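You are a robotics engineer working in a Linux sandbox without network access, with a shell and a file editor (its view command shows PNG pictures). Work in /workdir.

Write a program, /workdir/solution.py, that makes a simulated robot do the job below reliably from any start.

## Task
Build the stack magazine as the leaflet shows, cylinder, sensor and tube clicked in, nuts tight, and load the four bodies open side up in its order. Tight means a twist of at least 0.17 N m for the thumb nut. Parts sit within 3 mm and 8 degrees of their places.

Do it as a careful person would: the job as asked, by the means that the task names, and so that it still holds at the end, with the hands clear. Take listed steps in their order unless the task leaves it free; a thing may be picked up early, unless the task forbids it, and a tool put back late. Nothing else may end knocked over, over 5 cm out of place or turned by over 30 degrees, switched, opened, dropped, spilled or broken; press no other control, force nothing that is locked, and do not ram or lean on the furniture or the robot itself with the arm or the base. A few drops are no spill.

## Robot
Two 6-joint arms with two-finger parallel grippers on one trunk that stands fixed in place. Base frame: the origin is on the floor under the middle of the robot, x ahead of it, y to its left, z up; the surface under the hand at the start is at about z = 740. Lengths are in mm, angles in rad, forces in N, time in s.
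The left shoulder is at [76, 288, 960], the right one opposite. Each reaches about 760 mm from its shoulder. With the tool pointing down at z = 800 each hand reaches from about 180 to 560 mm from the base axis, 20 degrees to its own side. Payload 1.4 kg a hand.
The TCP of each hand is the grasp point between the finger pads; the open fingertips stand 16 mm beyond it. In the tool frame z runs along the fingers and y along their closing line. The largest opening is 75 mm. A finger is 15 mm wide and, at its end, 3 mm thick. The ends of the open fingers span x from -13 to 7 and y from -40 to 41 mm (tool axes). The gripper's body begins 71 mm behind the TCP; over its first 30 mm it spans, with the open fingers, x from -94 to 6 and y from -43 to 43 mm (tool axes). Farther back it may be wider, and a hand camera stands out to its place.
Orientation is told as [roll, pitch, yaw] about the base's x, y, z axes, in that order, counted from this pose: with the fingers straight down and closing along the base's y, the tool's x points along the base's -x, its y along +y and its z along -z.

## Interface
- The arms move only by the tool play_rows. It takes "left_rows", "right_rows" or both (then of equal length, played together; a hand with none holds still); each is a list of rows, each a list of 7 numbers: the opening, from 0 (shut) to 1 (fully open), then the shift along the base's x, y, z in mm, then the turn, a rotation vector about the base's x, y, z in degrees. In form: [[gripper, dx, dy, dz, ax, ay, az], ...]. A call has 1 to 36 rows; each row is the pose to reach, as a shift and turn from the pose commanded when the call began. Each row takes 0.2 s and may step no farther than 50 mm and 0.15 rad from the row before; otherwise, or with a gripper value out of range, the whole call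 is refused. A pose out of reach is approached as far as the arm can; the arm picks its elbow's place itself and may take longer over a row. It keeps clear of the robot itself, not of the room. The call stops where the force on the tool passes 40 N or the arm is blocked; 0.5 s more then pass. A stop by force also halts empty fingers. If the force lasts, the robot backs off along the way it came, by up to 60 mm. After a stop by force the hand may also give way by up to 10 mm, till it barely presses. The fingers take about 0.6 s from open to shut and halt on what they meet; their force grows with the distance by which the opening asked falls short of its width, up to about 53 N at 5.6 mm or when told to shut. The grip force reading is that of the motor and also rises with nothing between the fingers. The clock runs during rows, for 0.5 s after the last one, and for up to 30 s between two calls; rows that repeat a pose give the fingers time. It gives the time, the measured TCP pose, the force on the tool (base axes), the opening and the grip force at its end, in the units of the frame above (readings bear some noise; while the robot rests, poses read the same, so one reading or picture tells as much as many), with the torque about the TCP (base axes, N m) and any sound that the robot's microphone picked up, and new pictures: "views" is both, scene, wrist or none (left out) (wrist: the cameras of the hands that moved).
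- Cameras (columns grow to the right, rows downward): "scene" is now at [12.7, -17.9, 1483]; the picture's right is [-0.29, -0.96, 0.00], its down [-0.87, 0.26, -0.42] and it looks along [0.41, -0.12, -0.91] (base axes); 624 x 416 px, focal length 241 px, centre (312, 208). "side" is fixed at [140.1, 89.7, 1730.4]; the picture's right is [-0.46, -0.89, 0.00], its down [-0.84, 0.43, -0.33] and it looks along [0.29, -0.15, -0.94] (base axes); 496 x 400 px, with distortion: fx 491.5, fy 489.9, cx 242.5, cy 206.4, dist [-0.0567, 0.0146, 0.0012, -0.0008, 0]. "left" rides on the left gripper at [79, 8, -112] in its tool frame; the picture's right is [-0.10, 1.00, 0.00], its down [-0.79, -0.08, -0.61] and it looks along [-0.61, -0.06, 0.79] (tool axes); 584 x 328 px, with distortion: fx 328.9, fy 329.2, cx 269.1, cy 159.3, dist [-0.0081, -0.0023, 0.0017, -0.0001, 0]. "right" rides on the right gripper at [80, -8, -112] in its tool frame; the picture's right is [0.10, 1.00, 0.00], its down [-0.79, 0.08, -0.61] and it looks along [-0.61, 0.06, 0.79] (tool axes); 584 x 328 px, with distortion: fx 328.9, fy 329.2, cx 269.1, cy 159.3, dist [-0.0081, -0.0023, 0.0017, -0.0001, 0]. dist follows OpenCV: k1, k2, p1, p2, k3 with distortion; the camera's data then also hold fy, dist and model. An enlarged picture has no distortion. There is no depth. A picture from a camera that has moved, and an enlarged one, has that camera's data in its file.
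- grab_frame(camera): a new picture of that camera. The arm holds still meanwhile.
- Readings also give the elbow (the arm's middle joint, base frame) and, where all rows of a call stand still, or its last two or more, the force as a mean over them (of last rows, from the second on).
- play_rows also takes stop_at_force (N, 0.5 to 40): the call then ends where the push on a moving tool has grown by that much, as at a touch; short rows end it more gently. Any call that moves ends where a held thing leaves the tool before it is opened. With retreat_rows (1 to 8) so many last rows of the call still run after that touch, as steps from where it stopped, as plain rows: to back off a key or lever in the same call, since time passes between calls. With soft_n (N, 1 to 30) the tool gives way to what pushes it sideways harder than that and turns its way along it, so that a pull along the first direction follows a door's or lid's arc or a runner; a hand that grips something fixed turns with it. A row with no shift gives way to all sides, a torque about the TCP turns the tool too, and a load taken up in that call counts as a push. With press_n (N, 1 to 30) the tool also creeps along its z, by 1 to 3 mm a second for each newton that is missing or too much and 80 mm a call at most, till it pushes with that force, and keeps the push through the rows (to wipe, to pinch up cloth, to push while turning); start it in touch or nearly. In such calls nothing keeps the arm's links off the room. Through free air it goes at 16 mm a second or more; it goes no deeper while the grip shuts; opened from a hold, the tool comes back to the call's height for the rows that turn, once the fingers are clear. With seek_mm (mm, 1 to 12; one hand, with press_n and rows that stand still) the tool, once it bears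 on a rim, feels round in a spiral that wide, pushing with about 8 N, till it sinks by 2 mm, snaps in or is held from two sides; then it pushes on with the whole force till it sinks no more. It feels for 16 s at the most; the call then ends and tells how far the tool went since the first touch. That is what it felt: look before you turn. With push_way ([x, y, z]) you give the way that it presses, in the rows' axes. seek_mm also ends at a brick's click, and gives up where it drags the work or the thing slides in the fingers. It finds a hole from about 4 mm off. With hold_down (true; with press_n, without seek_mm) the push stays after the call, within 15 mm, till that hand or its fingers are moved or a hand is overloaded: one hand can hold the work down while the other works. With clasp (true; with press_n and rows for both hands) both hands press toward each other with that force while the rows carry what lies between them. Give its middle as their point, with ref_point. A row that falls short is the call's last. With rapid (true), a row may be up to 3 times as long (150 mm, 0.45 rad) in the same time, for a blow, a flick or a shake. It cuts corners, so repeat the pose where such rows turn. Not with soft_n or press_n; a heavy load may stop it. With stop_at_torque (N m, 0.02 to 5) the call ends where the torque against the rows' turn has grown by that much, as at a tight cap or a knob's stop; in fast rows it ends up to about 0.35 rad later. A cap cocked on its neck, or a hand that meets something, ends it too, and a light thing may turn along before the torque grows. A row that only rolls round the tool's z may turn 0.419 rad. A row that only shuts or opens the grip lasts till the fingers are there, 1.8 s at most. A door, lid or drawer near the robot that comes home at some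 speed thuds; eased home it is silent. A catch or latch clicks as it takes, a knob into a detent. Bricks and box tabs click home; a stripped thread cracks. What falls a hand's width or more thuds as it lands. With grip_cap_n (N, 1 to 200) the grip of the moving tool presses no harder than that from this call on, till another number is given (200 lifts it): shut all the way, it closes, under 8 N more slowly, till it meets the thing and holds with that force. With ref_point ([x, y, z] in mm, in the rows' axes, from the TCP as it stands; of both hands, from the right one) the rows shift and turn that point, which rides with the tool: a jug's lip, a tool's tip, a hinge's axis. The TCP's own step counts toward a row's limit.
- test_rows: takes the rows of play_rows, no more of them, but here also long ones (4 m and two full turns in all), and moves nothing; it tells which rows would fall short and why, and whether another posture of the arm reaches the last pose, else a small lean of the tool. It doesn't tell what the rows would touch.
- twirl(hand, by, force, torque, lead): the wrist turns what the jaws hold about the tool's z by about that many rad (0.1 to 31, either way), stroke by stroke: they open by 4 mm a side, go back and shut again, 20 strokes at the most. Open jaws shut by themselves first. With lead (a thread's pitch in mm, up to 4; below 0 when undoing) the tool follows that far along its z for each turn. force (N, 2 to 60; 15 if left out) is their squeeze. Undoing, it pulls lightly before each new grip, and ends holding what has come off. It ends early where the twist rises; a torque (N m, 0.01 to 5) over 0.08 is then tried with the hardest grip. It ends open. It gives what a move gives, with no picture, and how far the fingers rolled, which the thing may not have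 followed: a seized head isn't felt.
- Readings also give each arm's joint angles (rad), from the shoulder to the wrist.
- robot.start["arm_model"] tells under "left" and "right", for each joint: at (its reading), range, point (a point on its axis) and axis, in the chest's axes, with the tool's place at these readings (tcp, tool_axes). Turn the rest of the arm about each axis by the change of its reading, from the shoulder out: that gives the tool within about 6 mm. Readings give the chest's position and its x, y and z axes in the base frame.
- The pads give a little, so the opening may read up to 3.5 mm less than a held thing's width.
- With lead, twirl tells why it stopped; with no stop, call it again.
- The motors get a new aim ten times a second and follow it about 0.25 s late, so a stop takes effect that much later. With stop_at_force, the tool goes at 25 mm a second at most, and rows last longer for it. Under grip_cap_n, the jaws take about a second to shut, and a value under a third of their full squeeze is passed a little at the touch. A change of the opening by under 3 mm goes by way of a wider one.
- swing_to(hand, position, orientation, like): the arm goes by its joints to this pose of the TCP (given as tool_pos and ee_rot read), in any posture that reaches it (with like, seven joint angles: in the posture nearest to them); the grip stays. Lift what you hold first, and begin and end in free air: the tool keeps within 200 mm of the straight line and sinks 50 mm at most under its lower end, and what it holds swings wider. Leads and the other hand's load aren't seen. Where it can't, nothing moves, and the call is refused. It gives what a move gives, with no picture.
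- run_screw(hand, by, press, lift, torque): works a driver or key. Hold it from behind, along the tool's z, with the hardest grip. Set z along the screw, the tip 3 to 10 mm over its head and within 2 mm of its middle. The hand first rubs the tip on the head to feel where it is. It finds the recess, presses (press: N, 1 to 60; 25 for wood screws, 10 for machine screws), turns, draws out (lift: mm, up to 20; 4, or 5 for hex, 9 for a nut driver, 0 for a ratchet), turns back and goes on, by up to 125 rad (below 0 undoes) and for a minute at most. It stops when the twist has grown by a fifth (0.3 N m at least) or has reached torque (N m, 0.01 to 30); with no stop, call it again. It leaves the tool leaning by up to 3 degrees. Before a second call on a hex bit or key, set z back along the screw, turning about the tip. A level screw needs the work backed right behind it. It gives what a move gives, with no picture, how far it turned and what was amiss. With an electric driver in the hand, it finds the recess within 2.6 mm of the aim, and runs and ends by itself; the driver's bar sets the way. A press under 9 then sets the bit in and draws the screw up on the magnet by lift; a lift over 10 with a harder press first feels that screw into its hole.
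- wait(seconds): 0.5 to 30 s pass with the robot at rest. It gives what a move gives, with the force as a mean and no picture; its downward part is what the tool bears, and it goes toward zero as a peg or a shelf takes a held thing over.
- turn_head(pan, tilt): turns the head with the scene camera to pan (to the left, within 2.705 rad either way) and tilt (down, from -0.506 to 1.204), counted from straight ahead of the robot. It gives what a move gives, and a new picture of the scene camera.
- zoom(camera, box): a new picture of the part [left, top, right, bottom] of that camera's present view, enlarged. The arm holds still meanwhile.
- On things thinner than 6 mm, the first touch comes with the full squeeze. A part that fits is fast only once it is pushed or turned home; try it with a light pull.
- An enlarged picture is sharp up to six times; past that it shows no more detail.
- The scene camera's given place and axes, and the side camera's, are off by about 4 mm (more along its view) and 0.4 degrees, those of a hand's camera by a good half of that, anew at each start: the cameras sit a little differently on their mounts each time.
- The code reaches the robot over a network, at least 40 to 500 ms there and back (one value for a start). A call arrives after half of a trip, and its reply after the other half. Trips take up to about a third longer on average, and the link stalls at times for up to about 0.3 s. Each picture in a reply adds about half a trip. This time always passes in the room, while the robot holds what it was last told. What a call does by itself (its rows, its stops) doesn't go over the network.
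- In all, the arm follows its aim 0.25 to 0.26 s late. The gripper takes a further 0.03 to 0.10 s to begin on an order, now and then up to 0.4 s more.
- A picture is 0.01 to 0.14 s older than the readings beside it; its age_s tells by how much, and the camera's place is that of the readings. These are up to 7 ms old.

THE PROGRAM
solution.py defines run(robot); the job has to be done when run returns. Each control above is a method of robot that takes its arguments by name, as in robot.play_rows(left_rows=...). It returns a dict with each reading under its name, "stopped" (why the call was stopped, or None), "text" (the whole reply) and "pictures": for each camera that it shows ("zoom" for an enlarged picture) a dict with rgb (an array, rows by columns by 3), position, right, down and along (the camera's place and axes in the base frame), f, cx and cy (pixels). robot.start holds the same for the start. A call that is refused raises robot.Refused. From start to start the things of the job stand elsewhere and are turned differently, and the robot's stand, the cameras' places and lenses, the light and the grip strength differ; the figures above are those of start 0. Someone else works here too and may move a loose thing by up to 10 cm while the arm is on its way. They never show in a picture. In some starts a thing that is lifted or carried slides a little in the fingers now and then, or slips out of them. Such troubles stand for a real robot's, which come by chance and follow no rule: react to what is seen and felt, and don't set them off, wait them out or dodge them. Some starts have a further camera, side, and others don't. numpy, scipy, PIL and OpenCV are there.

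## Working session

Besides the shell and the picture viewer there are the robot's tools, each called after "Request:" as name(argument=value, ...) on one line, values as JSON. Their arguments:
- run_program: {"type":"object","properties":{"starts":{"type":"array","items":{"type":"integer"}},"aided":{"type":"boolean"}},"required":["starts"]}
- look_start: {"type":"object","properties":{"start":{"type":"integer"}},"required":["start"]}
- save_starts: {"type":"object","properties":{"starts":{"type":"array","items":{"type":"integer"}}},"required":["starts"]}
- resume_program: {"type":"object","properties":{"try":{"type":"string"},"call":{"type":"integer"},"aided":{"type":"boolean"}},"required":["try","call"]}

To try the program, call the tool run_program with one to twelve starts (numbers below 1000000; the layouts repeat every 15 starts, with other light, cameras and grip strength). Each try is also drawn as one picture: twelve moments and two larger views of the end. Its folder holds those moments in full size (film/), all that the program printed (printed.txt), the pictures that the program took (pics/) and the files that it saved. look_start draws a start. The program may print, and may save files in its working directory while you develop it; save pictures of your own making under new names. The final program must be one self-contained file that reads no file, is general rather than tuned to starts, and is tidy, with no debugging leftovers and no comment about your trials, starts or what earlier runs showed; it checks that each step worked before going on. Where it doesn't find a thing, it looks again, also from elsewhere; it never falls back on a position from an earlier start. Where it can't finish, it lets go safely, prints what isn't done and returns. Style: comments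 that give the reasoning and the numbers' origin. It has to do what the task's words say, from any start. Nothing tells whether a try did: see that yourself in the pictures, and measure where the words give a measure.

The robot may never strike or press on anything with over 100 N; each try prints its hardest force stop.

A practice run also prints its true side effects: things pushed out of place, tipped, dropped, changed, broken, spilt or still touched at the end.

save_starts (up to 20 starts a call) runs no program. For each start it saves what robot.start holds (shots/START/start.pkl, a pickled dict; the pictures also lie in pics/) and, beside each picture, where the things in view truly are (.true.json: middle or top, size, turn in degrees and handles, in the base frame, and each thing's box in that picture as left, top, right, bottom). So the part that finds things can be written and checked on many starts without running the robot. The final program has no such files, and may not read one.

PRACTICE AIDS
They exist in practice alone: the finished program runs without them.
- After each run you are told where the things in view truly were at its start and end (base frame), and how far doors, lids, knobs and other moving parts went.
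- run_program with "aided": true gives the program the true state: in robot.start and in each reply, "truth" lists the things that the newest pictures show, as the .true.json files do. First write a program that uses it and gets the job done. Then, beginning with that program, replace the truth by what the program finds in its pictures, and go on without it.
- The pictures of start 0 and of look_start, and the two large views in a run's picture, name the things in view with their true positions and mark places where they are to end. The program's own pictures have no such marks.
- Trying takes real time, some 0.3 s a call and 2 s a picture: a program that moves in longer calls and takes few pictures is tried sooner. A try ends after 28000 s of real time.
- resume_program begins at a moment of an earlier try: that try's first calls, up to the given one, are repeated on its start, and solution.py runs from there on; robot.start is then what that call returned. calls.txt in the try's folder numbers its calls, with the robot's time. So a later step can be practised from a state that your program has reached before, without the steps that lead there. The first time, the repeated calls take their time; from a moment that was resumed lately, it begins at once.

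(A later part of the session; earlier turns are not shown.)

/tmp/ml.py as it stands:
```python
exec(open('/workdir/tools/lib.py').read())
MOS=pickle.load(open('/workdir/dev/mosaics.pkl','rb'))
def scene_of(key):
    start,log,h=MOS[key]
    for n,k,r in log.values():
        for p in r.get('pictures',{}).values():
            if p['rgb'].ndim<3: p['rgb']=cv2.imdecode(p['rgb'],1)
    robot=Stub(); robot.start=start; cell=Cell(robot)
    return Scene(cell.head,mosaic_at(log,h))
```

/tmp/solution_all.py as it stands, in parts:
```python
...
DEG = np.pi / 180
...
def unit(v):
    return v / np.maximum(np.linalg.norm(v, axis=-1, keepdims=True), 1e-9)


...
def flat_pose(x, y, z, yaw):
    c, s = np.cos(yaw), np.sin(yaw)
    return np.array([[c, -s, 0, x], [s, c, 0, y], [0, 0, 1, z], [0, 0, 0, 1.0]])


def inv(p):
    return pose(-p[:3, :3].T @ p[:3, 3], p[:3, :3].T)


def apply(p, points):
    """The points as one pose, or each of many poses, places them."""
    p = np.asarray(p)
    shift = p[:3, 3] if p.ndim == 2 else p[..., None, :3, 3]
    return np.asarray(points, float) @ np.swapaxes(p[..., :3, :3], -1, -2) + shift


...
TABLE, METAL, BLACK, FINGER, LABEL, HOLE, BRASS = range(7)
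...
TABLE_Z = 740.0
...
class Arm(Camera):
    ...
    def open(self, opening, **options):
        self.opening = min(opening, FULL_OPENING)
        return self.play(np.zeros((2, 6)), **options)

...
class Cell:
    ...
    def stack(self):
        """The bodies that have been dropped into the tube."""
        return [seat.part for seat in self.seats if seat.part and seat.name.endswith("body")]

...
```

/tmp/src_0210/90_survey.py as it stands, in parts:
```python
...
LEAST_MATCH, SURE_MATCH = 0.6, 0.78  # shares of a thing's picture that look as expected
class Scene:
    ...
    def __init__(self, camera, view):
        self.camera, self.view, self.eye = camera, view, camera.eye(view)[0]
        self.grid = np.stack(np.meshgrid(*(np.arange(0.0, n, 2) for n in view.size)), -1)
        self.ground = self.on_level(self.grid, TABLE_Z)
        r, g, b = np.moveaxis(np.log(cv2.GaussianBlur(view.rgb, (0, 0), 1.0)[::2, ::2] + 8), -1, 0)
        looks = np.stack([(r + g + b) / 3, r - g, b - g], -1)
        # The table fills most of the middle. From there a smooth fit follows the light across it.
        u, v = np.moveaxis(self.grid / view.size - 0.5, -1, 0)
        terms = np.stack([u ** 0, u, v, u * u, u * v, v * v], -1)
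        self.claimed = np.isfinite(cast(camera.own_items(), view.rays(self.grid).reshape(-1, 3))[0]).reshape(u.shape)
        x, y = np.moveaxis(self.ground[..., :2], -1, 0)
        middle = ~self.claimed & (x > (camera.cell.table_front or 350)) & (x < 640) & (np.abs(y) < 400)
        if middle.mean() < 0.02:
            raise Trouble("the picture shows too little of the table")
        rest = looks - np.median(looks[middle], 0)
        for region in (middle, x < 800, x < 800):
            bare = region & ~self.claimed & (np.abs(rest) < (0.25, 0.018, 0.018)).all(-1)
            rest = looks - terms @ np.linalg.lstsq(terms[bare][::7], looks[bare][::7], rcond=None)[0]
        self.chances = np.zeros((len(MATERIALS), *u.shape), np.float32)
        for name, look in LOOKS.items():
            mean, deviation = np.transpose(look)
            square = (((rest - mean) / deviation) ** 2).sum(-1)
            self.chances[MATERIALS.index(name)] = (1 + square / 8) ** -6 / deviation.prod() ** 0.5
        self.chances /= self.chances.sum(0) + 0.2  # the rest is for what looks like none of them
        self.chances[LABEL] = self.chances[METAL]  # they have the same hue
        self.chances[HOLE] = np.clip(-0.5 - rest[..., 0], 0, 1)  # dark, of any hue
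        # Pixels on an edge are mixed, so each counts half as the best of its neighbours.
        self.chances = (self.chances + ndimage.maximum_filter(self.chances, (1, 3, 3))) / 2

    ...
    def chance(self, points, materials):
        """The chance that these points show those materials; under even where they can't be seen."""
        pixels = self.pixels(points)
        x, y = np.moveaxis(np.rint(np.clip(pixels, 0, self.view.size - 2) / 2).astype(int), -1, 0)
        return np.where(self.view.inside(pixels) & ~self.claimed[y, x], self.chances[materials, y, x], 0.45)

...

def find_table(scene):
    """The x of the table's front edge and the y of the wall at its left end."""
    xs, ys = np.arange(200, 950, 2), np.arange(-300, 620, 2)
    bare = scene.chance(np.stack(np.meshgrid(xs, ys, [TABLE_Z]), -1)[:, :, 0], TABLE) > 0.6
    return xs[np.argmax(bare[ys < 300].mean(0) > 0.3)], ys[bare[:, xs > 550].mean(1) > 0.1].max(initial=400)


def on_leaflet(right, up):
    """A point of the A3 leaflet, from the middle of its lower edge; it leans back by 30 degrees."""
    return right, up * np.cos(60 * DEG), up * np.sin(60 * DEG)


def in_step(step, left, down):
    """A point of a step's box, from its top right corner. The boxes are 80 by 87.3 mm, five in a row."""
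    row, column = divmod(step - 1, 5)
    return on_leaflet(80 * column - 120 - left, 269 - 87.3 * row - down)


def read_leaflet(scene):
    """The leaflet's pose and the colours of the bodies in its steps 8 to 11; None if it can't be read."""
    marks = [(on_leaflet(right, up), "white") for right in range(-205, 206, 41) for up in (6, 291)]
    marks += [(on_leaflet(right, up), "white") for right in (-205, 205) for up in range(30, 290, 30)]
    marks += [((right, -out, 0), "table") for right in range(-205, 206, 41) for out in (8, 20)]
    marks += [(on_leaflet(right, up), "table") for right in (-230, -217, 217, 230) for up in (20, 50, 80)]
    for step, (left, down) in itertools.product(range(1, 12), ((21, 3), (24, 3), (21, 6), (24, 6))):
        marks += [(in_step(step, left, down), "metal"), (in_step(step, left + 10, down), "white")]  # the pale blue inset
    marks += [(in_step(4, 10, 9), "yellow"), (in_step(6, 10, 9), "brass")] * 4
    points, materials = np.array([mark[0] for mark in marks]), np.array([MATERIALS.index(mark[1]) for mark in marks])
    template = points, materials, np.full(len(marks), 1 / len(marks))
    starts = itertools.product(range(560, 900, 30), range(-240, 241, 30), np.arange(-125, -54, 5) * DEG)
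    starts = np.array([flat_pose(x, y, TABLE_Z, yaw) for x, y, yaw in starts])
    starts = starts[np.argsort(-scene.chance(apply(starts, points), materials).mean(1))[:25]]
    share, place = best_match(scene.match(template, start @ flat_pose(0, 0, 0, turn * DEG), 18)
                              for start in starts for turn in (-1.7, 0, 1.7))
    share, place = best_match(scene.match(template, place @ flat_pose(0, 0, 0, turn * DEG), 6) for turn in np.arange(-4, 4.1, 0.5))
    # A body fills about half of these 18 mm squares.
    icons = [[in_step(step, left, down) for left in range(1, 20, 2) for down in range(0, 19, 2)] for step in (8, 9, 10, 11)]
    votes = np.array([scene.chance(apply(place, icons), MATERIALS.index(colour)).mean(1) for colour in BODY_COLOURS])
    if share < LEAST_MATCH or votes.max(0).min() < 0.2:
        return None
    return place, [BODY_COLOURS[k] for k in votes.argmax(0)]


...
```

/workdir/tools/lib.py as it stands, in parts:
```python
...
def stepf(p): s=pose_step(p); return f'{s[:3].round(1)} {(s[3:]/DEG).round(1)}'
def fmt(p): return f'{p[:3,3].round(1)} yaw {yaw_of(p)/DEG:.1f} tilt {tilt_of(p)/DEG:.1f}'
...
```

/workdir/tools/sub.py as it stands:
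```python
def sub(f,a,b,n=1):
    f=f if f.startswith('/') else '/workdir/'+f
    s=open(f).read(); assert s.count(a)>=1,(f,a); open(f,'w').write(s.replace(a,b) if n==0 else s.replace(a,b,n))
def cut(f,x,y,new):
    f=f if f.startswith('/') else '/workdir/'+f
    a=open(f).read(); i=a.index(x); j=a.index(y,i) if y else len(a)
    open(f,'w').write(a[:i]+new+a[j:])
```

View /tmp/a.png

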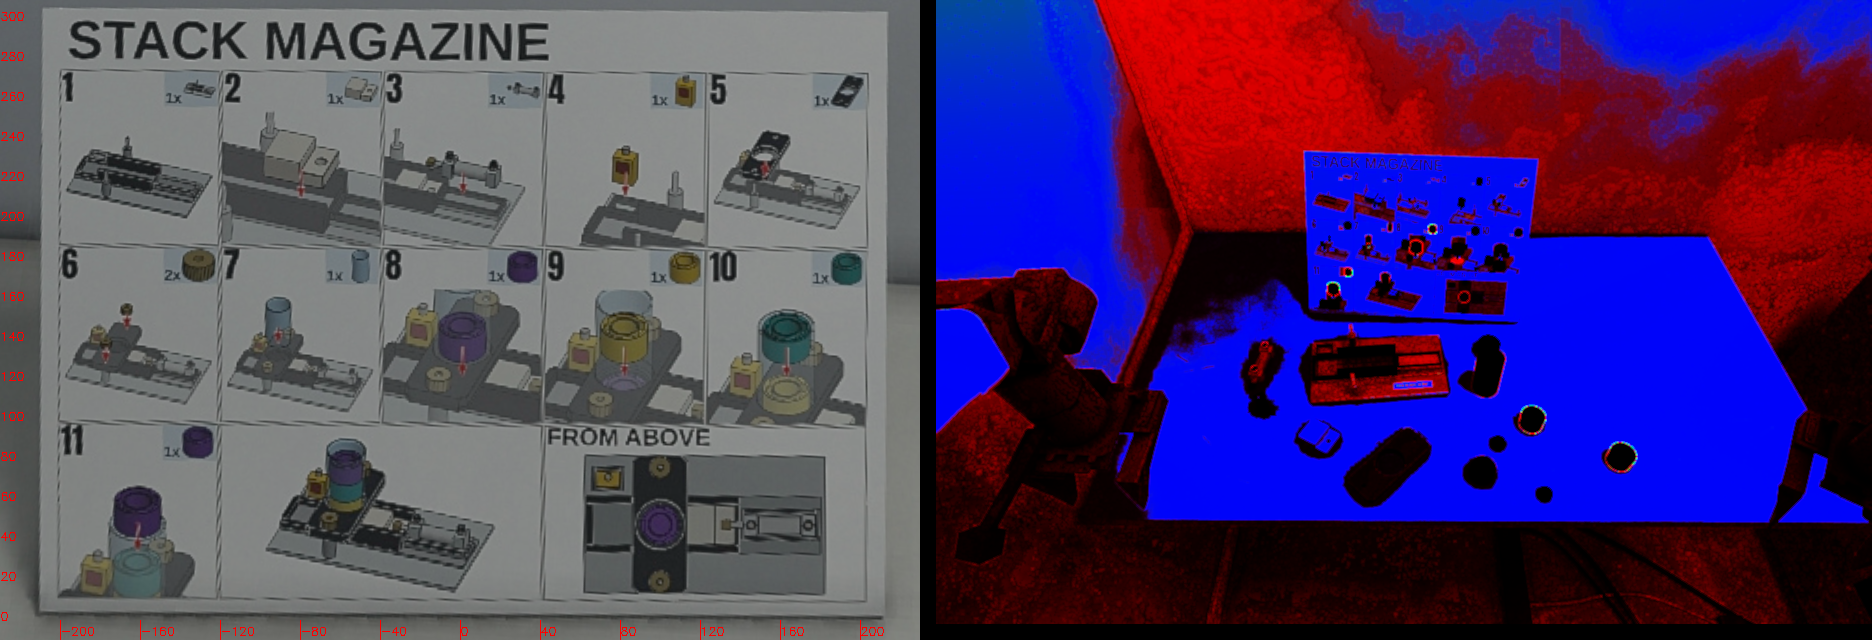

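```bash
cd /workdir; export OMP_NUM_THREADS=1; cat > /tmp/q0.py <<'E'
exec(open('/tmp/ml.py').read())
out={}
for k in list(MOS)[int(sys.argv[1])::2]:
    s=scene_of(k); out[k]=(read_leaflet(s),find_table(s))
pickle.dump(out,open(f'/tmp/leaf0_{sys.argv[1]}.pkl','wb'))
E
time (python3 /tmp/q0.py 0 & python3 /tmp/q0.py 1; wait)
cat > /tmp/e.py <<'E'
exec(open('/workdir/tools/sub.py').read())
f='/workdir/src/90_survey.py'
sub(f,'''        r, g, b = np.moveaxis(np.log(cv2.GaussianBlur(view.rgb, (0, 0), 1.0)[::2, ::2] + 8), -1, 0)
        looks = np.stack([(r + g + b) / 3, r - g, b - g], -1)
''','''        rgb = cv2.GaussianBlur(view.rgb, (0, 0), 1.0)[::2, ::2]
        r, g, b = np.moveaxis(np.log(rgb + 8), -1, 0)
        looks = np.stack([(r + g + b) / 3, r - g, b - g], -1)
        self.brightness = looks[..., 0]
''')
sub(f,'''        rest = looks - np.median(looks[middle], 0)
''','''        # Where glare has bleached the table, its hue is taken from the parts that are nearly as light.
        bleached = (rgb.max(-1) > 250) & (rgb.min(-1) > 200)
        light = middle & ~bleached & (rgb.min(-1) > 200)
        if bleached[middle].mean() > 0.2 and light.any():
            looks[bleached, 1:] = np.median(looks[light, 1:], 0)
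        rest = looks - np.median(looks[middle], 0)
''')
cut(f,'def find_table(scene):','def on_leaflet','''def find_table(scene):
    """The x of the table's front edge and the y of the wall at its left end, whose foot is in shade."""
    xs, ys = np.arange(200, 950, 2), np.arange(-300, 620, 2)
    bare = scene.chance(np.stack(np.meshgrid(xs, ys, [TABLE_Z]), -1)[:, :, 0], TABLE) > 0.6
    ends = (bare[:, xs > 550].mean(1) < 0.1) & (ys >= 400)
    return xs[np.argmax(bare[ys < 300].mean(0) > 0.3)], ys[ends].min(initial=600)


''')
cut(f,'def read_leaflet(scene):','    # A body fills about half','''def leaflet_print():
    """Points all over the leaflet, 5 mm apart, and about how dark its print is at each."""
    right, up = np.mgrid[-205:206:5, 3:300:5].reshape(2, -1)
    points = np.transpose(on_leaflet(right, up))
    # The title, the finished magazine, its plan, and each step's number, part and drawing.
    blots = [(on_leaflet(-196, 277), on_leaflet(45, 297), 0.6), (on_leaflet(-90, 20), on_leaflet(15, 60), 0.4),
             (on_leaflet(62, 12), on_leaflet(182, 80), 0.6)]
    for step in range(1, 12):
        blots += [(in_step(step, 80, 15), in_step(step, 72, -1), 0.6), (in_step(step, 19, 17), in_step(step, 1, -1), 0.5),
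                  (in_step(step, 78, 85 if step > 7 else 72), in_step(step, 2, 30 if step > 7 else 45), 0.4)]
    return points, sum(shade * ((points >= low) & (points <= high)).all(1) for low, high, shade in blots)


def read_leaflet(scene):
    """The leaflet's pose and the colours of the bodies in its steps 8 to 11; None if it can't be read.
    It is found by the pattern of its print, which shows in any light."""
    points, shades = leaflet_print()
    best, spans = np.array([730, 0, -90 * DEG]), np.array([170, 250, 36 * DEG])
    for counts, blur, stride in (((19, 29, 13), 4, 7), ((7, 7, 7), 2, 3), ((7, 7, 7), 1, 1), ((5, 5, 5), 1, 1)):
        trials = best + spans * np.array(list(itertools.product(*(np.linspace(-1, 1, count) for count in counts))))
        pixels = scene.pixels(apply([flat_pose(x, y, TABLE_Z, yaw) for x, y, yaw in trials], points[::stride])) / 2
        seen = cv2.remap(cv2.GaussianBlur(scene.brightness, (0, 0), blur), *np.float32(np.moveaxis(pixels, -1, 0)),
                         cv2.INTER_LINEAR, borderMode=cv2.BORDER_REPLICATE)
        likeness = unit(seen.mean(1, keepdims=True) - seen) @ unit(shades[::stride] - shades[::stride].mean())
        best, spans = trials[likeness.argmax()], 2.4 * spans / np.subtract(counts, 1)
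    place = flat_pose(*best[:2], TABLE_Z, best[2])
    scene.likeness = likeness.max()
''')
sub(f,'''    if share < LEAST_MATCH or votes''','''    if likeness.max() < 0.4 or votes''')
E
python3 /tmp/e.py; cat > /tmp/q1.py <<'E'
exec(open('/tmp/ml.py').read())
import time
old=pickle.load(open(f'/tmp/leaf0_{sys.argv[1]}.pkl','rb'))
for k in list(MOS)[int(sys.argv[1])::2]:
    s=scene_of(k); t=time.time(); r=read_leaflet(s); o,ot=old[k]
    print(k[4:],round(s.likeness,2),r and ''.join(c[0] for c in r[1]),stepf(inv(o[0])@r[0]) if o and r else r and fmt(r[0]),np.array(find_table(s)),np.array(ot),round(time.time()-t,1),flush=True)
E
python3 /tmp/q1.py 0 > /tmp/o1 & python3 /tmp/q1.py 1 > /tmp/o2; wait; cat /tmp/o1 /tmp/o2 | sed 's/  */ /g'
```

```text
start45:3 0.61 pytp [-1.5 2.8 0. ] [ 0. 0. -0.8] [244 498] [244 496] 0.7
start47:3 0.61 pytp [0.5 5.5 0. ] [0. 0. 0.3] [242 448] [242 446] 0.7
start49:3 0.62 pytp [1. 6.1 0. ] [ 0. 0. -0.1] [328 502] [328 500] 0.7
start51:3 0.6 pytp [-2.6 -2.4 0. ] [ 0. 0. -0.4] [324 450] [324 448] 0.6
start53:3 0.61 pytp [0.2 1.3 0. ] [0. 0. 0.5] [234 448] [234 446] 0.6
start56:3 0.6 pytp [-4. 6.2 0. ] [ 0. 0. -1.8] [298 510] [298 508] 0.6
start58:3 0.59 pytp [ 0. -1.8 0. ] [0. 0. 0.1] [282 444] [282 442] 0.6
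start60:3 0.61 pytp [-1.5 3.9 0. ] [ 0. 0. -1.3] [234 500] [234 498] 0.6
start62:3 0.62 pytp [0.9 5.8 0. ] [ 0. 0. -0.2] [240 450] [240 448] 0.7
start64:3 0.63 pytp [1.7 5.4 0. ] [ 0. 0. -0.5] [342 498] [342 496] 0.6
start66:3 0.61 pytp [0.3 1.6 0. ] [0. 0. 1.1] [328 444] [328 442] 0.7
start68:3 0.61 pytp [1.6 5. 0. ] [ 0. 0. -0.2] [236 444] [236 442] 0.6
start70:3 0.61 pytp [-3.3 5.3 0. ] [ 0. 0. -1.6] [244 504] [244 502] 0.6
start72:3 0.63 pytp [1.6 5.2 0. ] [0. 0. 0.7] [246 450] [246 448] 0.7
start74:3 0.62 pytp [-1.1 4. 0. ] [ 0. 0. -0.3] [202 494] [202 492] 0.6
start76:3 0.62 pytp [-1. 4.9 0. ] [ 0. 0. -0.8] [240 492] [240 490] 0.9
start78:3 0.61 pytp [1.4 3.3 0. ] [ 0. 0. -0.3] [292 488] [292 486] 0.7
start80:3 0.61 pytp [0. 6.4 0. ] [ 0. 0. -1.] [238 440] [238 438] 0.6
start82:3 0.62 pytp [1.7 4.3 0. ] [0. 0. 0.6] [202 438] [202 436] 0.8
start84:3 0.6 pytp [779.1 -17.9 740. ] yaw -94.0 tilt 0.0 [348 498] [348 618] 0.6
start84:23 0.6 pytp [780.9 -19.6 740. ] yaw -94.0 tilt 0.0 [348 496] [348 618] 0.7
start86:3 0.62 pytp [0.6 5.8 0. ] [ 0. 0. -0.3] [278 490] [278 488] 0.9
start88:3 0.61 pytp [0.9 3.9 0. ] [ 0. 0. -0.5] [290 440] [290 438] 0.8
start90:3 0.61 pytp [-2.7 1.9 0. ] [ 0. 0. -1.2] [244 484] [244 482] 0.6
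start92:3 0.61 pytp [2.7 4.5 0. ] [0. 0. 0.3] [238 440] [238 438] 0.8
start46:3 0.61 pytp [-1.9 5.6 0. ] [ 0. 0. -0.8] [242 498] [242 496] 0.7
start48:3 0.61 pytp [0. 4.9 0. ] [ 0. 0. -0.3] [286 506] [286 504] 0.7
start50:3 0.61 pytp [0.1 6.1 0. ] [ 0. 0. -0.9] [232 446] [232 444] 0.6
start52:3 0.62 pytp [1.3 4.3 0. ] [ 0. 0. -0.5] [202 450] [202 448] 0.6
start55:3 0.61 pytp [1.7 2.8 0. ] [0. 0. 0.4] [242 504] [242 502] 0.8
start57:3 0.61 pytp [0.4 4.7 0. ] [ 0. 0. -0.4] [240 454] [240 452] 0.6
start59:3 0.62 pytp [-1.3 5.6 0. ] [ 0. 0. -1.3] [202 496] [202 494] 0.7
start61:3 0.62 pytp [1.5 3.8 0. ] [ 0. 0. -0.2] [236 502] [236 500] 0.6
start63:3 0.61 pytp [-0.2 3.9 0. ] [ 0. 0. -0.5] [276 506] [276 504] 0.7
start65:3 0.61 pytp [-0.3 3.3 0. ] [ 0. 0. -0.4] [234 450] [234 448] 0.6
start67:3 0.62 pytp [3.1 4. 0. ] [0. 0. 0.2] [202 442] [202 440] 0.8
start69:3 0.6 pytp [-0.4 -1.9 0. ] [0. 0. 0.5] [334 494] [334 492] 0.7
start71:3 0.62 pytp [-1.9 6.3 0. ] [ 0. 0. -0.8] [288 482] [288 480] 0.6
start73:3 0.61 pytp [-1. 4.8 0. ] [ 0. 0. -0.4] [286 442] [286 440] 0.7
start75:3 0.62 pytp [2. 2.9 0. ] [0. 0. 0.] [242 496] [242 494] 0.6
start77:3 0.63 pytp [3.6 4.3 0. ] [0. 0. 0.1] [238 446] [238 444] 0.8
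start79:3 0.62 pytp [3.6 4. 0. ] [0. 0. 0.1] [336 490] [336 488] 0.6
start81:3 0.61 pytp [-2.2 6.2 0. ] [ 0. 0. -1.3] [344 450] [344 448] 0.6
start83:3 0.6 pytp [0.1 4.5 0. ] [0. 0. 0.] [236 444] [236 442] 0.8
start84:13 0.6 pytp [777.3 -16.7 740. ] yaw -94.0 tilt 0.0 [348 500] [346 618] 0.7
start85:3 0.62 pytp [-0.9 6.3 0. ] [ 0. 0. -1.1] [238 502] [238 500] 0.6
start87:3 0.61 pytp [0.2 3.8 0. ] [0. 0. 0.1] [234 450] [234 448] 0.8
start89:3 0.62 pytp [3. 1.8 0. ] [0. 0. 0.2] [202 488] [202 486] 0.6
start91:3 0.62 pytp [-0.6 4.8 0. ] [ 0. 0. -0.9] [242 494] [242 492] 0.6
start93:3 0.61 pytp [0.8 5.5 0. ] [ 0. 0. -0.5] [286 492] [286 490] 0.8
real	0m24.184s
user	0m45.877s
sys	0m1.748s
```

```bash
cd /workdir; ls; wc -l src/*; cat src/90_survey.py
```

```text
__pycache__
dev
old
pics
runs
shots
solution.py
src
start0
tools
   120 src/10_geometry.py
   172 src/20_shapes.py
   197 src/30_parts.py
   223 src/40_vision.py
   126 src/50_arm.py
   130 src/60_world.py
   376 src/70_robot.py
    48 src/75_cell.py
   284 src/80_plan.py
   157 src/85_hands.py
   210 src/87_fit.py
   160 src/88_stack.py
   313 src/90_survey.py
   154 src/95_job.py
  2670 total


# ---------------------------------------------------------------------------
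# The survey: what lies where on the table, and what the leaflet asks for.
# ---------------------------------------------------------------------------

# How each material differs from the table round it, as mean and deviation: in the logarithm of
# its brightness, of red over green and of blue over green. Shadows hardly change the last two.
LOOKS = {
    "table": ((-0.08, 0.2), (0, 0.012), (0, 0.011)), "white": ((0, 0.25), (0, 0.012), (0.031, 0.011)),
    "metal": ((-0.25, 0.35), (-0.04, 0.025), (0.1, 0.03)), "black": ((-1.6, 0.4), (-0.04, 0.04), (0.14, 0.06)),
    "yellow": ((-0.8, 0.5), (0.17, 0.05), (-1.1, 0.35)), "brass": ((-0.65, 0.3), (0.09, 0.03), (-0.39, 0.08)),
    "blue": ((-0.65, 0.2), (-0.35, 0.13), (0.55, 0.13)), "red": ((-0.85, 0.35), (0.42, 0.15), (-0.08, 0.16)),
    "purple": ((-1.1, 0.5), (0.37, 0.15), (0.75, 0.25)), "teal": ((-1.1, 0.5), (-0.9, 0.35), (0.04, 0.04)),
    "clear": ((-0.45, 0.2), (-0.27, 0.08), (0.26, 0.09)),
}
LEAST_MATCH, SURE_MATCH = 0.6, 0.78  # shares of a thing's picture that look as expected


class Scene:
    """A picture of the table, with the chance of each material at every second pixel."""

    def __init__(self, camera, view):
        self.camera, self.view, self.eye = camera, view, camera.eye(view)[0]
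        self.grid = np.stack(np.meshgrid(*(np.arange(0.0, n, 2) for n in view.size)), -1)
        self.ground = self.on_level(self.grid, TABLE_Z)
        rgb = cv2.GaussianBlur(view.rgb, (0, 0), 1.0)[::2, ::2]
        r, g, b = np.moveaxis(np.log(rgb + 8), -1, 0)
        looks = np.stack([(r + g + b) / 3, r - g, b - g], -1)
        self.brightness = looks[..., 0]
        # The table fills most of the middle. From there a smooth fit follows the light across it.
        u, v = np.moveaxis(self.grid / view.size - 0.5, -1, 0)
        terms = np.stack([u ** 0, u, v, u * u, u * v, v * v], -1)
        self.claimed = np.isfinite(cast(camera.own_items(), view.rays(self.grid).reshape(-1, 3))[0]).reshape(u.shape)
        x, y = np.moveaxis(self.ground[..., :2], -1, 0)
        middle = ~self.claimed & (x > (camera.cell.table_front or 350)) & (x < 640) & (np.abs(y) < 400)
        if middle.mean() < 0.02:
            raise Trouble("the picture shows too little of the table")
        # Where glare has bleached the table, its hue is taken from the parts that are nearly as light.
        bleached = (rgb.max(-1) > 250) & (rgb.min(-1) > 200)
        light = middle & ~bleached & (rgb.min(-1) > 200)
        if bleached[middle].mean() > 0.2 and light.any():
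            looks[bleached, 1:] = np.median(looks[light, 1:], 0)
        rest = looks - np.median(looks[middle], 0)
        for region in (middle, x < 800, x < 800):
            bare = region & ~self.claimed & (np.abs(rest) < (0.25, 0.018, 0.018)).all(-1)
            rest = looks - terms @ np.linalg.lstsq(terms[bare][::7], looks[bare][::7], rcond=None)[0]
        self.chances = np.zeros((len(MATERIALS), *u.shape), np.float32)
        for name, look in LOOKS.items():
            mean, deviation = np.transpose(look)
            square = (((rest - mean) / deviation) ** 2).sum(-1)
            self.chances[MATERIALS.index(name)] = (1 + square / 8) ** -6 / deviation.prod() ** 0.5
        self.chances /= self.chances.sum(0) + 0.2  # the rest is for what looks like none of them
        self.chances[LABEL] = self.chances[METAL]  # they have the same hue
        self.chances[HOLE] = np.clip(-0.5 - rest[..., 0], 0, 1)  # dark, of any hue
        # Pixels on an edge are mixed, so each counts half as the best of its neighbours.
        self.chances = (self.chances + ndimage.maximum_filter(self.chances, (1, 3, 3))) / 2

    def on_level(self, pixels, z):
        rays = self.view.rays(pixels) @ self.eye[:3, :3].T
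        return self.eye[:3, 3] + rays * (z - self.eye[2, 3]) / np.minimum(rays[..., 2:], -0.01)

    def pixels(self, points):
        return self.view.project(apply(inv(self.eye), points))

    def chance(self, points, materials):
        """The chance that these points show those materials; under even where they can't be seen."""
        pixels = self.pixels(points)
        x, y = np.moveaxis(np.rint(np.clip(pixels, 0, self.view.size - 2) / 2).astype(int), -1, 0)
        return np.where(self.view.inside(pixels) & ~self.claimed[y, x], self.chances[materials, y, x], 0.45)

    def claim(self, points, materials):
        """Notes that these materials, within the outline of the points, are accounted for."""
        hull = np.zeros(self.claimed.shape, np.uint8)
        points = points[unit(points - self.eye[:3, 3]) @ self.eye[:3, 2] > 0.3]  # not beside or behind the camera
        if len(points) > 2:
            cv2.fillConvexPoly(hull, np.int32(outline_of(self.pixels(points)) / 2), 1)
        self.claimed |= ndimage.binary_dilation(hull, iterations=2) & (self.chances[materials].sum(0) > 0.2)

    def claim_thing(self, thing):
        parts = self.camera.cell.parts_of(thing)
        self.claim(np.concatenate([apply(thing.place @ p, shape.corners) for shape, p in parts]), materials_of(parts))

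    def blobs(self, materials, size, height, count):
        """The spots on the table that most look like a patch of these materials, size mm across."""
        scale = self.view.f[0] / 2 / np.median(np.linalg.norm(self.ground - self.eye[:3, 3], axis=-1))
        cell, (x, y) = self.camera.cell, np.moveaxis(self.ground[..., :2], -1, 0)
        free = ~self.claimed & (x > cell.table_front) & (x < 900) & (y > -600) & (y < cell.wall)
        blob = cv2.GaussianBlur(self.chances[materials].sum(0) * free, (0, 0), size * scale / 4)
        blob *= cv2.blur(np.maximum(self.chances[TABLE], self.claimed), (int(2 * size * scale),) * 2)  # not on the robot
        peaks = (blob == ndimage.maximum_filter(blob, int(size * scale / 2) + 3)) & (blob > 0.05)
        best = self.grid[peaks][np.argsort(-blob[peaks])[:count]]
        return self.on_level(best, TABLE_Z + height / 2) - height / 2 * EZ

    def template(self, parts, place):
        """What should show on a thing at place and in a 5 mm rim round it: points in its frame,
        their materials, and weights that give small marks a say. parts are its shapes and poses."""
        corners = np.concatenate([apply(place @ p, shape.corners) for shape, p in parts])
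        pixels = self.pixels(corners)
        rim = 5 * self.view.f[0] / norm(place[:3, 3] - self.eye[:3, 3])
        low, high = pixels.min(0) - rim, pixels.max(0) + rim
        pitch = np.sqrt((high - low).prod() / 900)
        grid = np.stack(np.meshgrid(*(np.arange(a, b, pitch) for a, b in zip(low, high))), -1)
        rays = self.view.rays(grid).reshape(-1, 3)
        depth, _, materials = cast([(shape, inv(self.eye) @ place @ p) for shape, p in parts], rays)
        hit = np.isfinite(depth)
        points = self.on_level(grid, TABLE_Z).reshape(-1, 3)
        points[hit] = apply(self.eye, rays[hit] * depth[hit, None])
        keep = (ndimage.distance_transform_edt(~hit.reshape(grid.shape[:2])) <= max(rim / pitch, 1)).ravel()
        weights = np.bincount(materials[keep])[materials[keep]] ** -0.4
        return apply(inv(place), points[keep]), materials[keep], weights / weights.sum()

    def match(self, template, place, reach=0.0):
        """The best match of a template within reach of place: the share that fits, and the pose."""
        points, materials, weights = template
        steps = np.array(list(itertools.product(np.linspace(-1, 1, 7), repeat=2)))
        for span in (reach, reach / 3, reach / 9):
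            shifts = np.insert(steps * span, 2, 0, 1)
            shares = self.chance(apply(place, points) + shifts[:, None], materials) @ weights
            place = shifted(place, shifts[shares.argmax()])
        return shares.max(), place


def best_match(matches):
    return max(matches, key=lambda match: match[0], default=(0.0, None))


def find_table(scene):
    """The x of the table's front edge and the y of the wall at its left end, whose foot is in shade."""
    xs, ys = np.arange(200, 950, 2), np.arange(-300, 620, 2)
    bare = scene.chance(np.stack(np.meshgrid(xs, ys, [TABLE_Z]), -1)[:, :, 0], TABLE) > 0.6
    ends = (bare[:, xs > 550].mean(1) < 0.1) & (ys >= 400)
    return xs[np.argmax(bare[ys < 300].mean(0) > 0.3)], ys[ends].min(initial=600)


def on_leaflet(right, up):
    """A point of the A3 leaflet, from the middle of its lower edge; it leans back by 30 degrees."""
    return right, up * np.cos(60 * DEG), up * np.sin(60 * DEG)


def in_step(step, left, down):
    """A point of a step's box, from its top right corner. The boxes are 80 by 87.3 mm, five in a row."""
    row, column = divmod(step - 1, 5)
    return on_leaflet(80 * column - 120 - left, 269 - 87.3 * row - down)


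def leaflet_print():
    """Points all over the leaflet, 5 mm apart, and about how dark its print is at each."""
    right, up = np.mgrid[-205:206:5, 3:300:5].reshape(2, -1)
    points = np.transpose(on_leaflet(right, up))
    # The title, the finished magazine, its plan, and each step's number, part and drawing.
    blots = [(on_leaflet(-196, 277), on_leaflet(45, 297), 0.6), (on_leaflet(-90, 20), on_leaflet(15, 60), 0.4),
             (on_leaflet(62, 12), on_leaflet(182, 80), 0.6)]
    for step in range(1, 12):
        blots += [(in_step(step, 80, 15), in_step(step, 72, -1), 0.6), (in_step(step, 19, 17), in_step(step, 1, -1), 0.5),
                  (in_step(step, 78, 85 if step > 7 else 72), in_step(step, 2, 30 if step > 7 else 45), 0.4)]
    return points, sum(shade * ((points >= low) & (points <= high)).all(1) for low, high, shade in blots)


def read_leaflet(scene):
    """The leaflet's pose and the colours of the bodies in its steps 8 to 11; None if it can't be read.
    It is found by the pattern of its print, which shows in any light."""
    points, shades = leaflet_print()
    best, spans = np.array([730, 0, -90 * DEG]), np.array([170, 250, 36 * DEG])
    for counts, blur, stride in (((19, 29, 13), 4, 7), ((7, 7, 7), 2, 3), ((7, 7, 7), 1, 1), ((5, 5, 5), 1, 1)):
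        trials = best + spans * np.array(list(itertools.product(*(np.linspace(-1, 1, count) for count in counts))))
        pixels = scene.pixels(apply([flat_pose(x, y, TABLE_Z, yaw) for x, y, yaw in trials], points[::stride])) / 2
        seen = cv2.remap(cv2.GaussianBlur(scene.brightness, (0, 0), blur), *np.float32(np.moveaxis(pixels, -1, 0)),
                         cv2.INTER_LINEAR, borderMode=cv2.BORDER_REPLICATE)
        likeness = unit(seen.mean(1, keepdims=True) - seen) @ unit(shades[::stride] - shades[::stride].mean())
        best, spans = trials[likeness.argmax()], 2.4 * spans / np.subtract(counts, 1)
    place = flat_pose(*best[:2], TABLE_Z, best[2])
    scene.likeness = likeness.max()
    # A body fills about half of these 18 mm squares.
    icons = [[in_step(step, left, down) for left in range(1, 20, 2) for down in range(0, 19, 2)] for step in (8, 9, 10, 11)]
    votes = np.array([scene.chance(apply(place, icons), MATERIALS.index(colour)).mean(1) for colour in BODY_COLOURS])
    if likeness.max() < 0.4 or votes.max(0).min() < 0.2:
        return None
    return place, [BODY_COLOURS[k] for k in votes.argmax(0)]


def easel_shape():
    """The leaflet's stand, as steps that hem it in with 5 mm to spare."""
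    s = Shape(500)
    for k in range(8):
        s.box((-215, 215), (19 * k - 5, 200), (0, 33.5 * (k + 1)), "white")
    return s


def materials_of(parts):
    return list({solid.material for shape, _ in parts for solid in shape.solids})


def search(scene, thing, rest):
    """The best match for a thing in that attitude anywhere in a scene: its share and its pose."""
    parts, kind = scene.camera.cell.parts_of(thing), thing.kind
    size = max(1.5 * kind.radius, kind.height)
    yaws = np.arange(0, 2 * np.pi / (len(kind.spins) if abs(rest[2, 2]) > 0.9 else 1) - 0.01, 20 * DEG)
    places = [flat_pose(*spot, yaw) @ rest for spot in scene.blobs(materials_of(parts), size, kind.height, 5) for yaw in yaws]
    matches = sorted((scene.match(scene.template(parts, place), place, 0.3 * size) for place in places), key=lambda m: -m[0])
    places = [pose(place[:3, 3], rot(turn * DEG * EZ) @ place[:3, :3]) for _, place in matches[:3] for turn in range(-12, 13, 4)]
    return best_match(scene.match(scene.template(parts, place), place, 4) for place in places)


def locate(scene, thing, matches):
    """Measures a thing at the best of these matches, if its edges bear that out too."""
    fits = []
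    for share, place in matches:
        if share > LEAST_MATCH:
            # The place is as unsure as the camera's own, but in this picture it is right to a few mm.
            thing.lay(place, 25, 15 * DEG)
            fit = scene.camera.fit(scene.view, thing, doubt=7)
            if fit.support > LEAST_SUPPORT:
                odds = 0 if place[2, 2] > 0.9 else 0.08 if thing.suspect else 0.25  # against its having tumbled
                fits.append((share + fit.support / 2 - odds, place, fit))
    thing.lost = True
    if fits:
        _, place, fit = best_match(fits)
        thing.lay(place, 25, 15 * DEG)
        scene.camera.believe(fit)
        scene.claim_thing(thing)


def locate_lost(scene):
    """Seeks the lost things in a scene. Large ones come first, as they hold likenesses of small
    ones. Those that match less well when upright come last, and may have tumbled."""
    cell = scene.camera.cell
    for shape, place in cell.easel:
        scene.claim(apply(place, shape.corners), np.arange(1, len(MATERIALS)))
    unsure = []
    for thing in sorted((t for t in cell.things if not t.host), key=lambda t: (t.lost, -t.kind.radius)):
        if not thing.lost:
            scene.claim_thing(thing)
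            continue
        match = search(scene, thing, pose())
        locate(scene, thing, [match] if match[0] > SURE_MATCH or thing is cell.base else [])
        unsure += [(match[0], thing)] * thing.lost
    for _, thing in sorted(unsure, key=lambda pair: -pair[0]):
        locate(scene, thing, [search(scene, thing, rest) for rest in thing.kind.rests])


def learn_room(scene):
    """Notes the table's bounds and the leaflet, and from that the parts to look for."""
    cell, leaflet = scene.camera.cell, read_leaflet(scene)
    if not leaflet:
        raise Trouble("the leaflet can't be read")
    cell.table_front, cell.wall = find_table(scene)
    cell.easel = [(easel_shape(), leaflet[0])]
    cell.seats = seats_for(leaflet[1])
    cell.things = [Thing(cell.belief, name) for name in ("base", *(seat.name for seat in cell.seats))]
    cell.base = cell.things[0]


def survey(cell, pan):
    """Finds all loose things anew. What the head doesn't see, the hands look for from close by."""
    for arm in cell.arms:
        arm.park()
    scene = Scene(cell.head, cell.head.mosaic(pan))
    if not cell.seats:
        learn_room(scene)
    for thing in cell.things:
        thing.lost = not thing.host
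        thing.suspect = any(twin.suspect and not twin.host for twin in cell.things if twin.name == thing.name)
    locate_lost(scene)
    calibrate(cell)
    for y, x in itertools.product((300, 100, -130, -360), (cell.table_front + 90, 560)):
        if any(thing.lost for thing in cell.things):
            arm = cell.arms[y < 0]
            arm.travel(arm.vantage(np.array([x, y, TABLE_Z]), 0, 170), look=True)
            locate_lost(Scene(arm, arm.view))
    for thing in cell.loose():
        if thing.suspect or tilt_of(thing.place) > 0.5:
            inspect(cell, thing)


def inspect(cell, thing):
    """Tells from close by how a thing lies; from the head, some attitudes look much alike."""
    arm = look_at(cell, thing)
    scene = Scene(arm, arm.view)
    for other in cell.things:
        if other is not thing and not (other.lost or other.host):
            scene.claim_thing(other)
    locate(scene, thing, [search(scene, thing, rest) for rest in thing.kind.rests])
    thing.suspect = thing.lost


def calibrate(cell):
    """Shows the base to each hand from three sides, which tells most of the arm's errors."""
    for arm in cell.arms:
        if not arm.calibrated and not cell.base.lost:
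            for roll, height in ((0, 150), (1.2, 130), (-1.2, 130)):
                arm.travel(arm.vantage(cell.base.place[:3, 3], roll, height), look=True)
                if arm.mount is arm.given_mount:
                    arm.find_fingers()
                sight(arm, cell.base)
            arm.calibrated = True


def find_window(cell, sensor):
    """Tells the sensor's front from its back, by a hand's picture of one of its broad sides."""
    middle = apply(sensor.place, (0, 0, 21))
    eyes = np.concatenate([middle + radius * spokes(EZ, 16) + 170 * EZ for radius in (130, 200, 270)])
    arm = look_from(cell, eyes[np.abs(unit(eyes - middle) @ sensor.place[:3, 1]) > 0.4], middle)
    sight(arm, sensor)
    place = inv(arm.eye(arm.view)[0]) @ sensor.place
    side = np.sign(inv(place)[1, 3])
    patches = [[(x, 8 * side, middle + z) for x in (-3, 0, 3) for z in (-3, 0, 3)] for middle in (23, 9)]
    r, g, b = np.log(np.median(arm.view.sample(arm.view.project(apply(place, patches))), 1) + 8).T
    redder = (r - g)[0] - (r - g)[1]  # 0.3 to 0.6 for the window against the yellow below it
    if (r - b).min() < 0.2 or 0.08 < abs(redder) < 0.16:
        raise Trouble("the sensor's window can't be made out")
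    if (redder > 0.12) == (side > 0):
        sensor.rest = sensor.rest @ flat_pose(0, 0, 0, np.pi)
```

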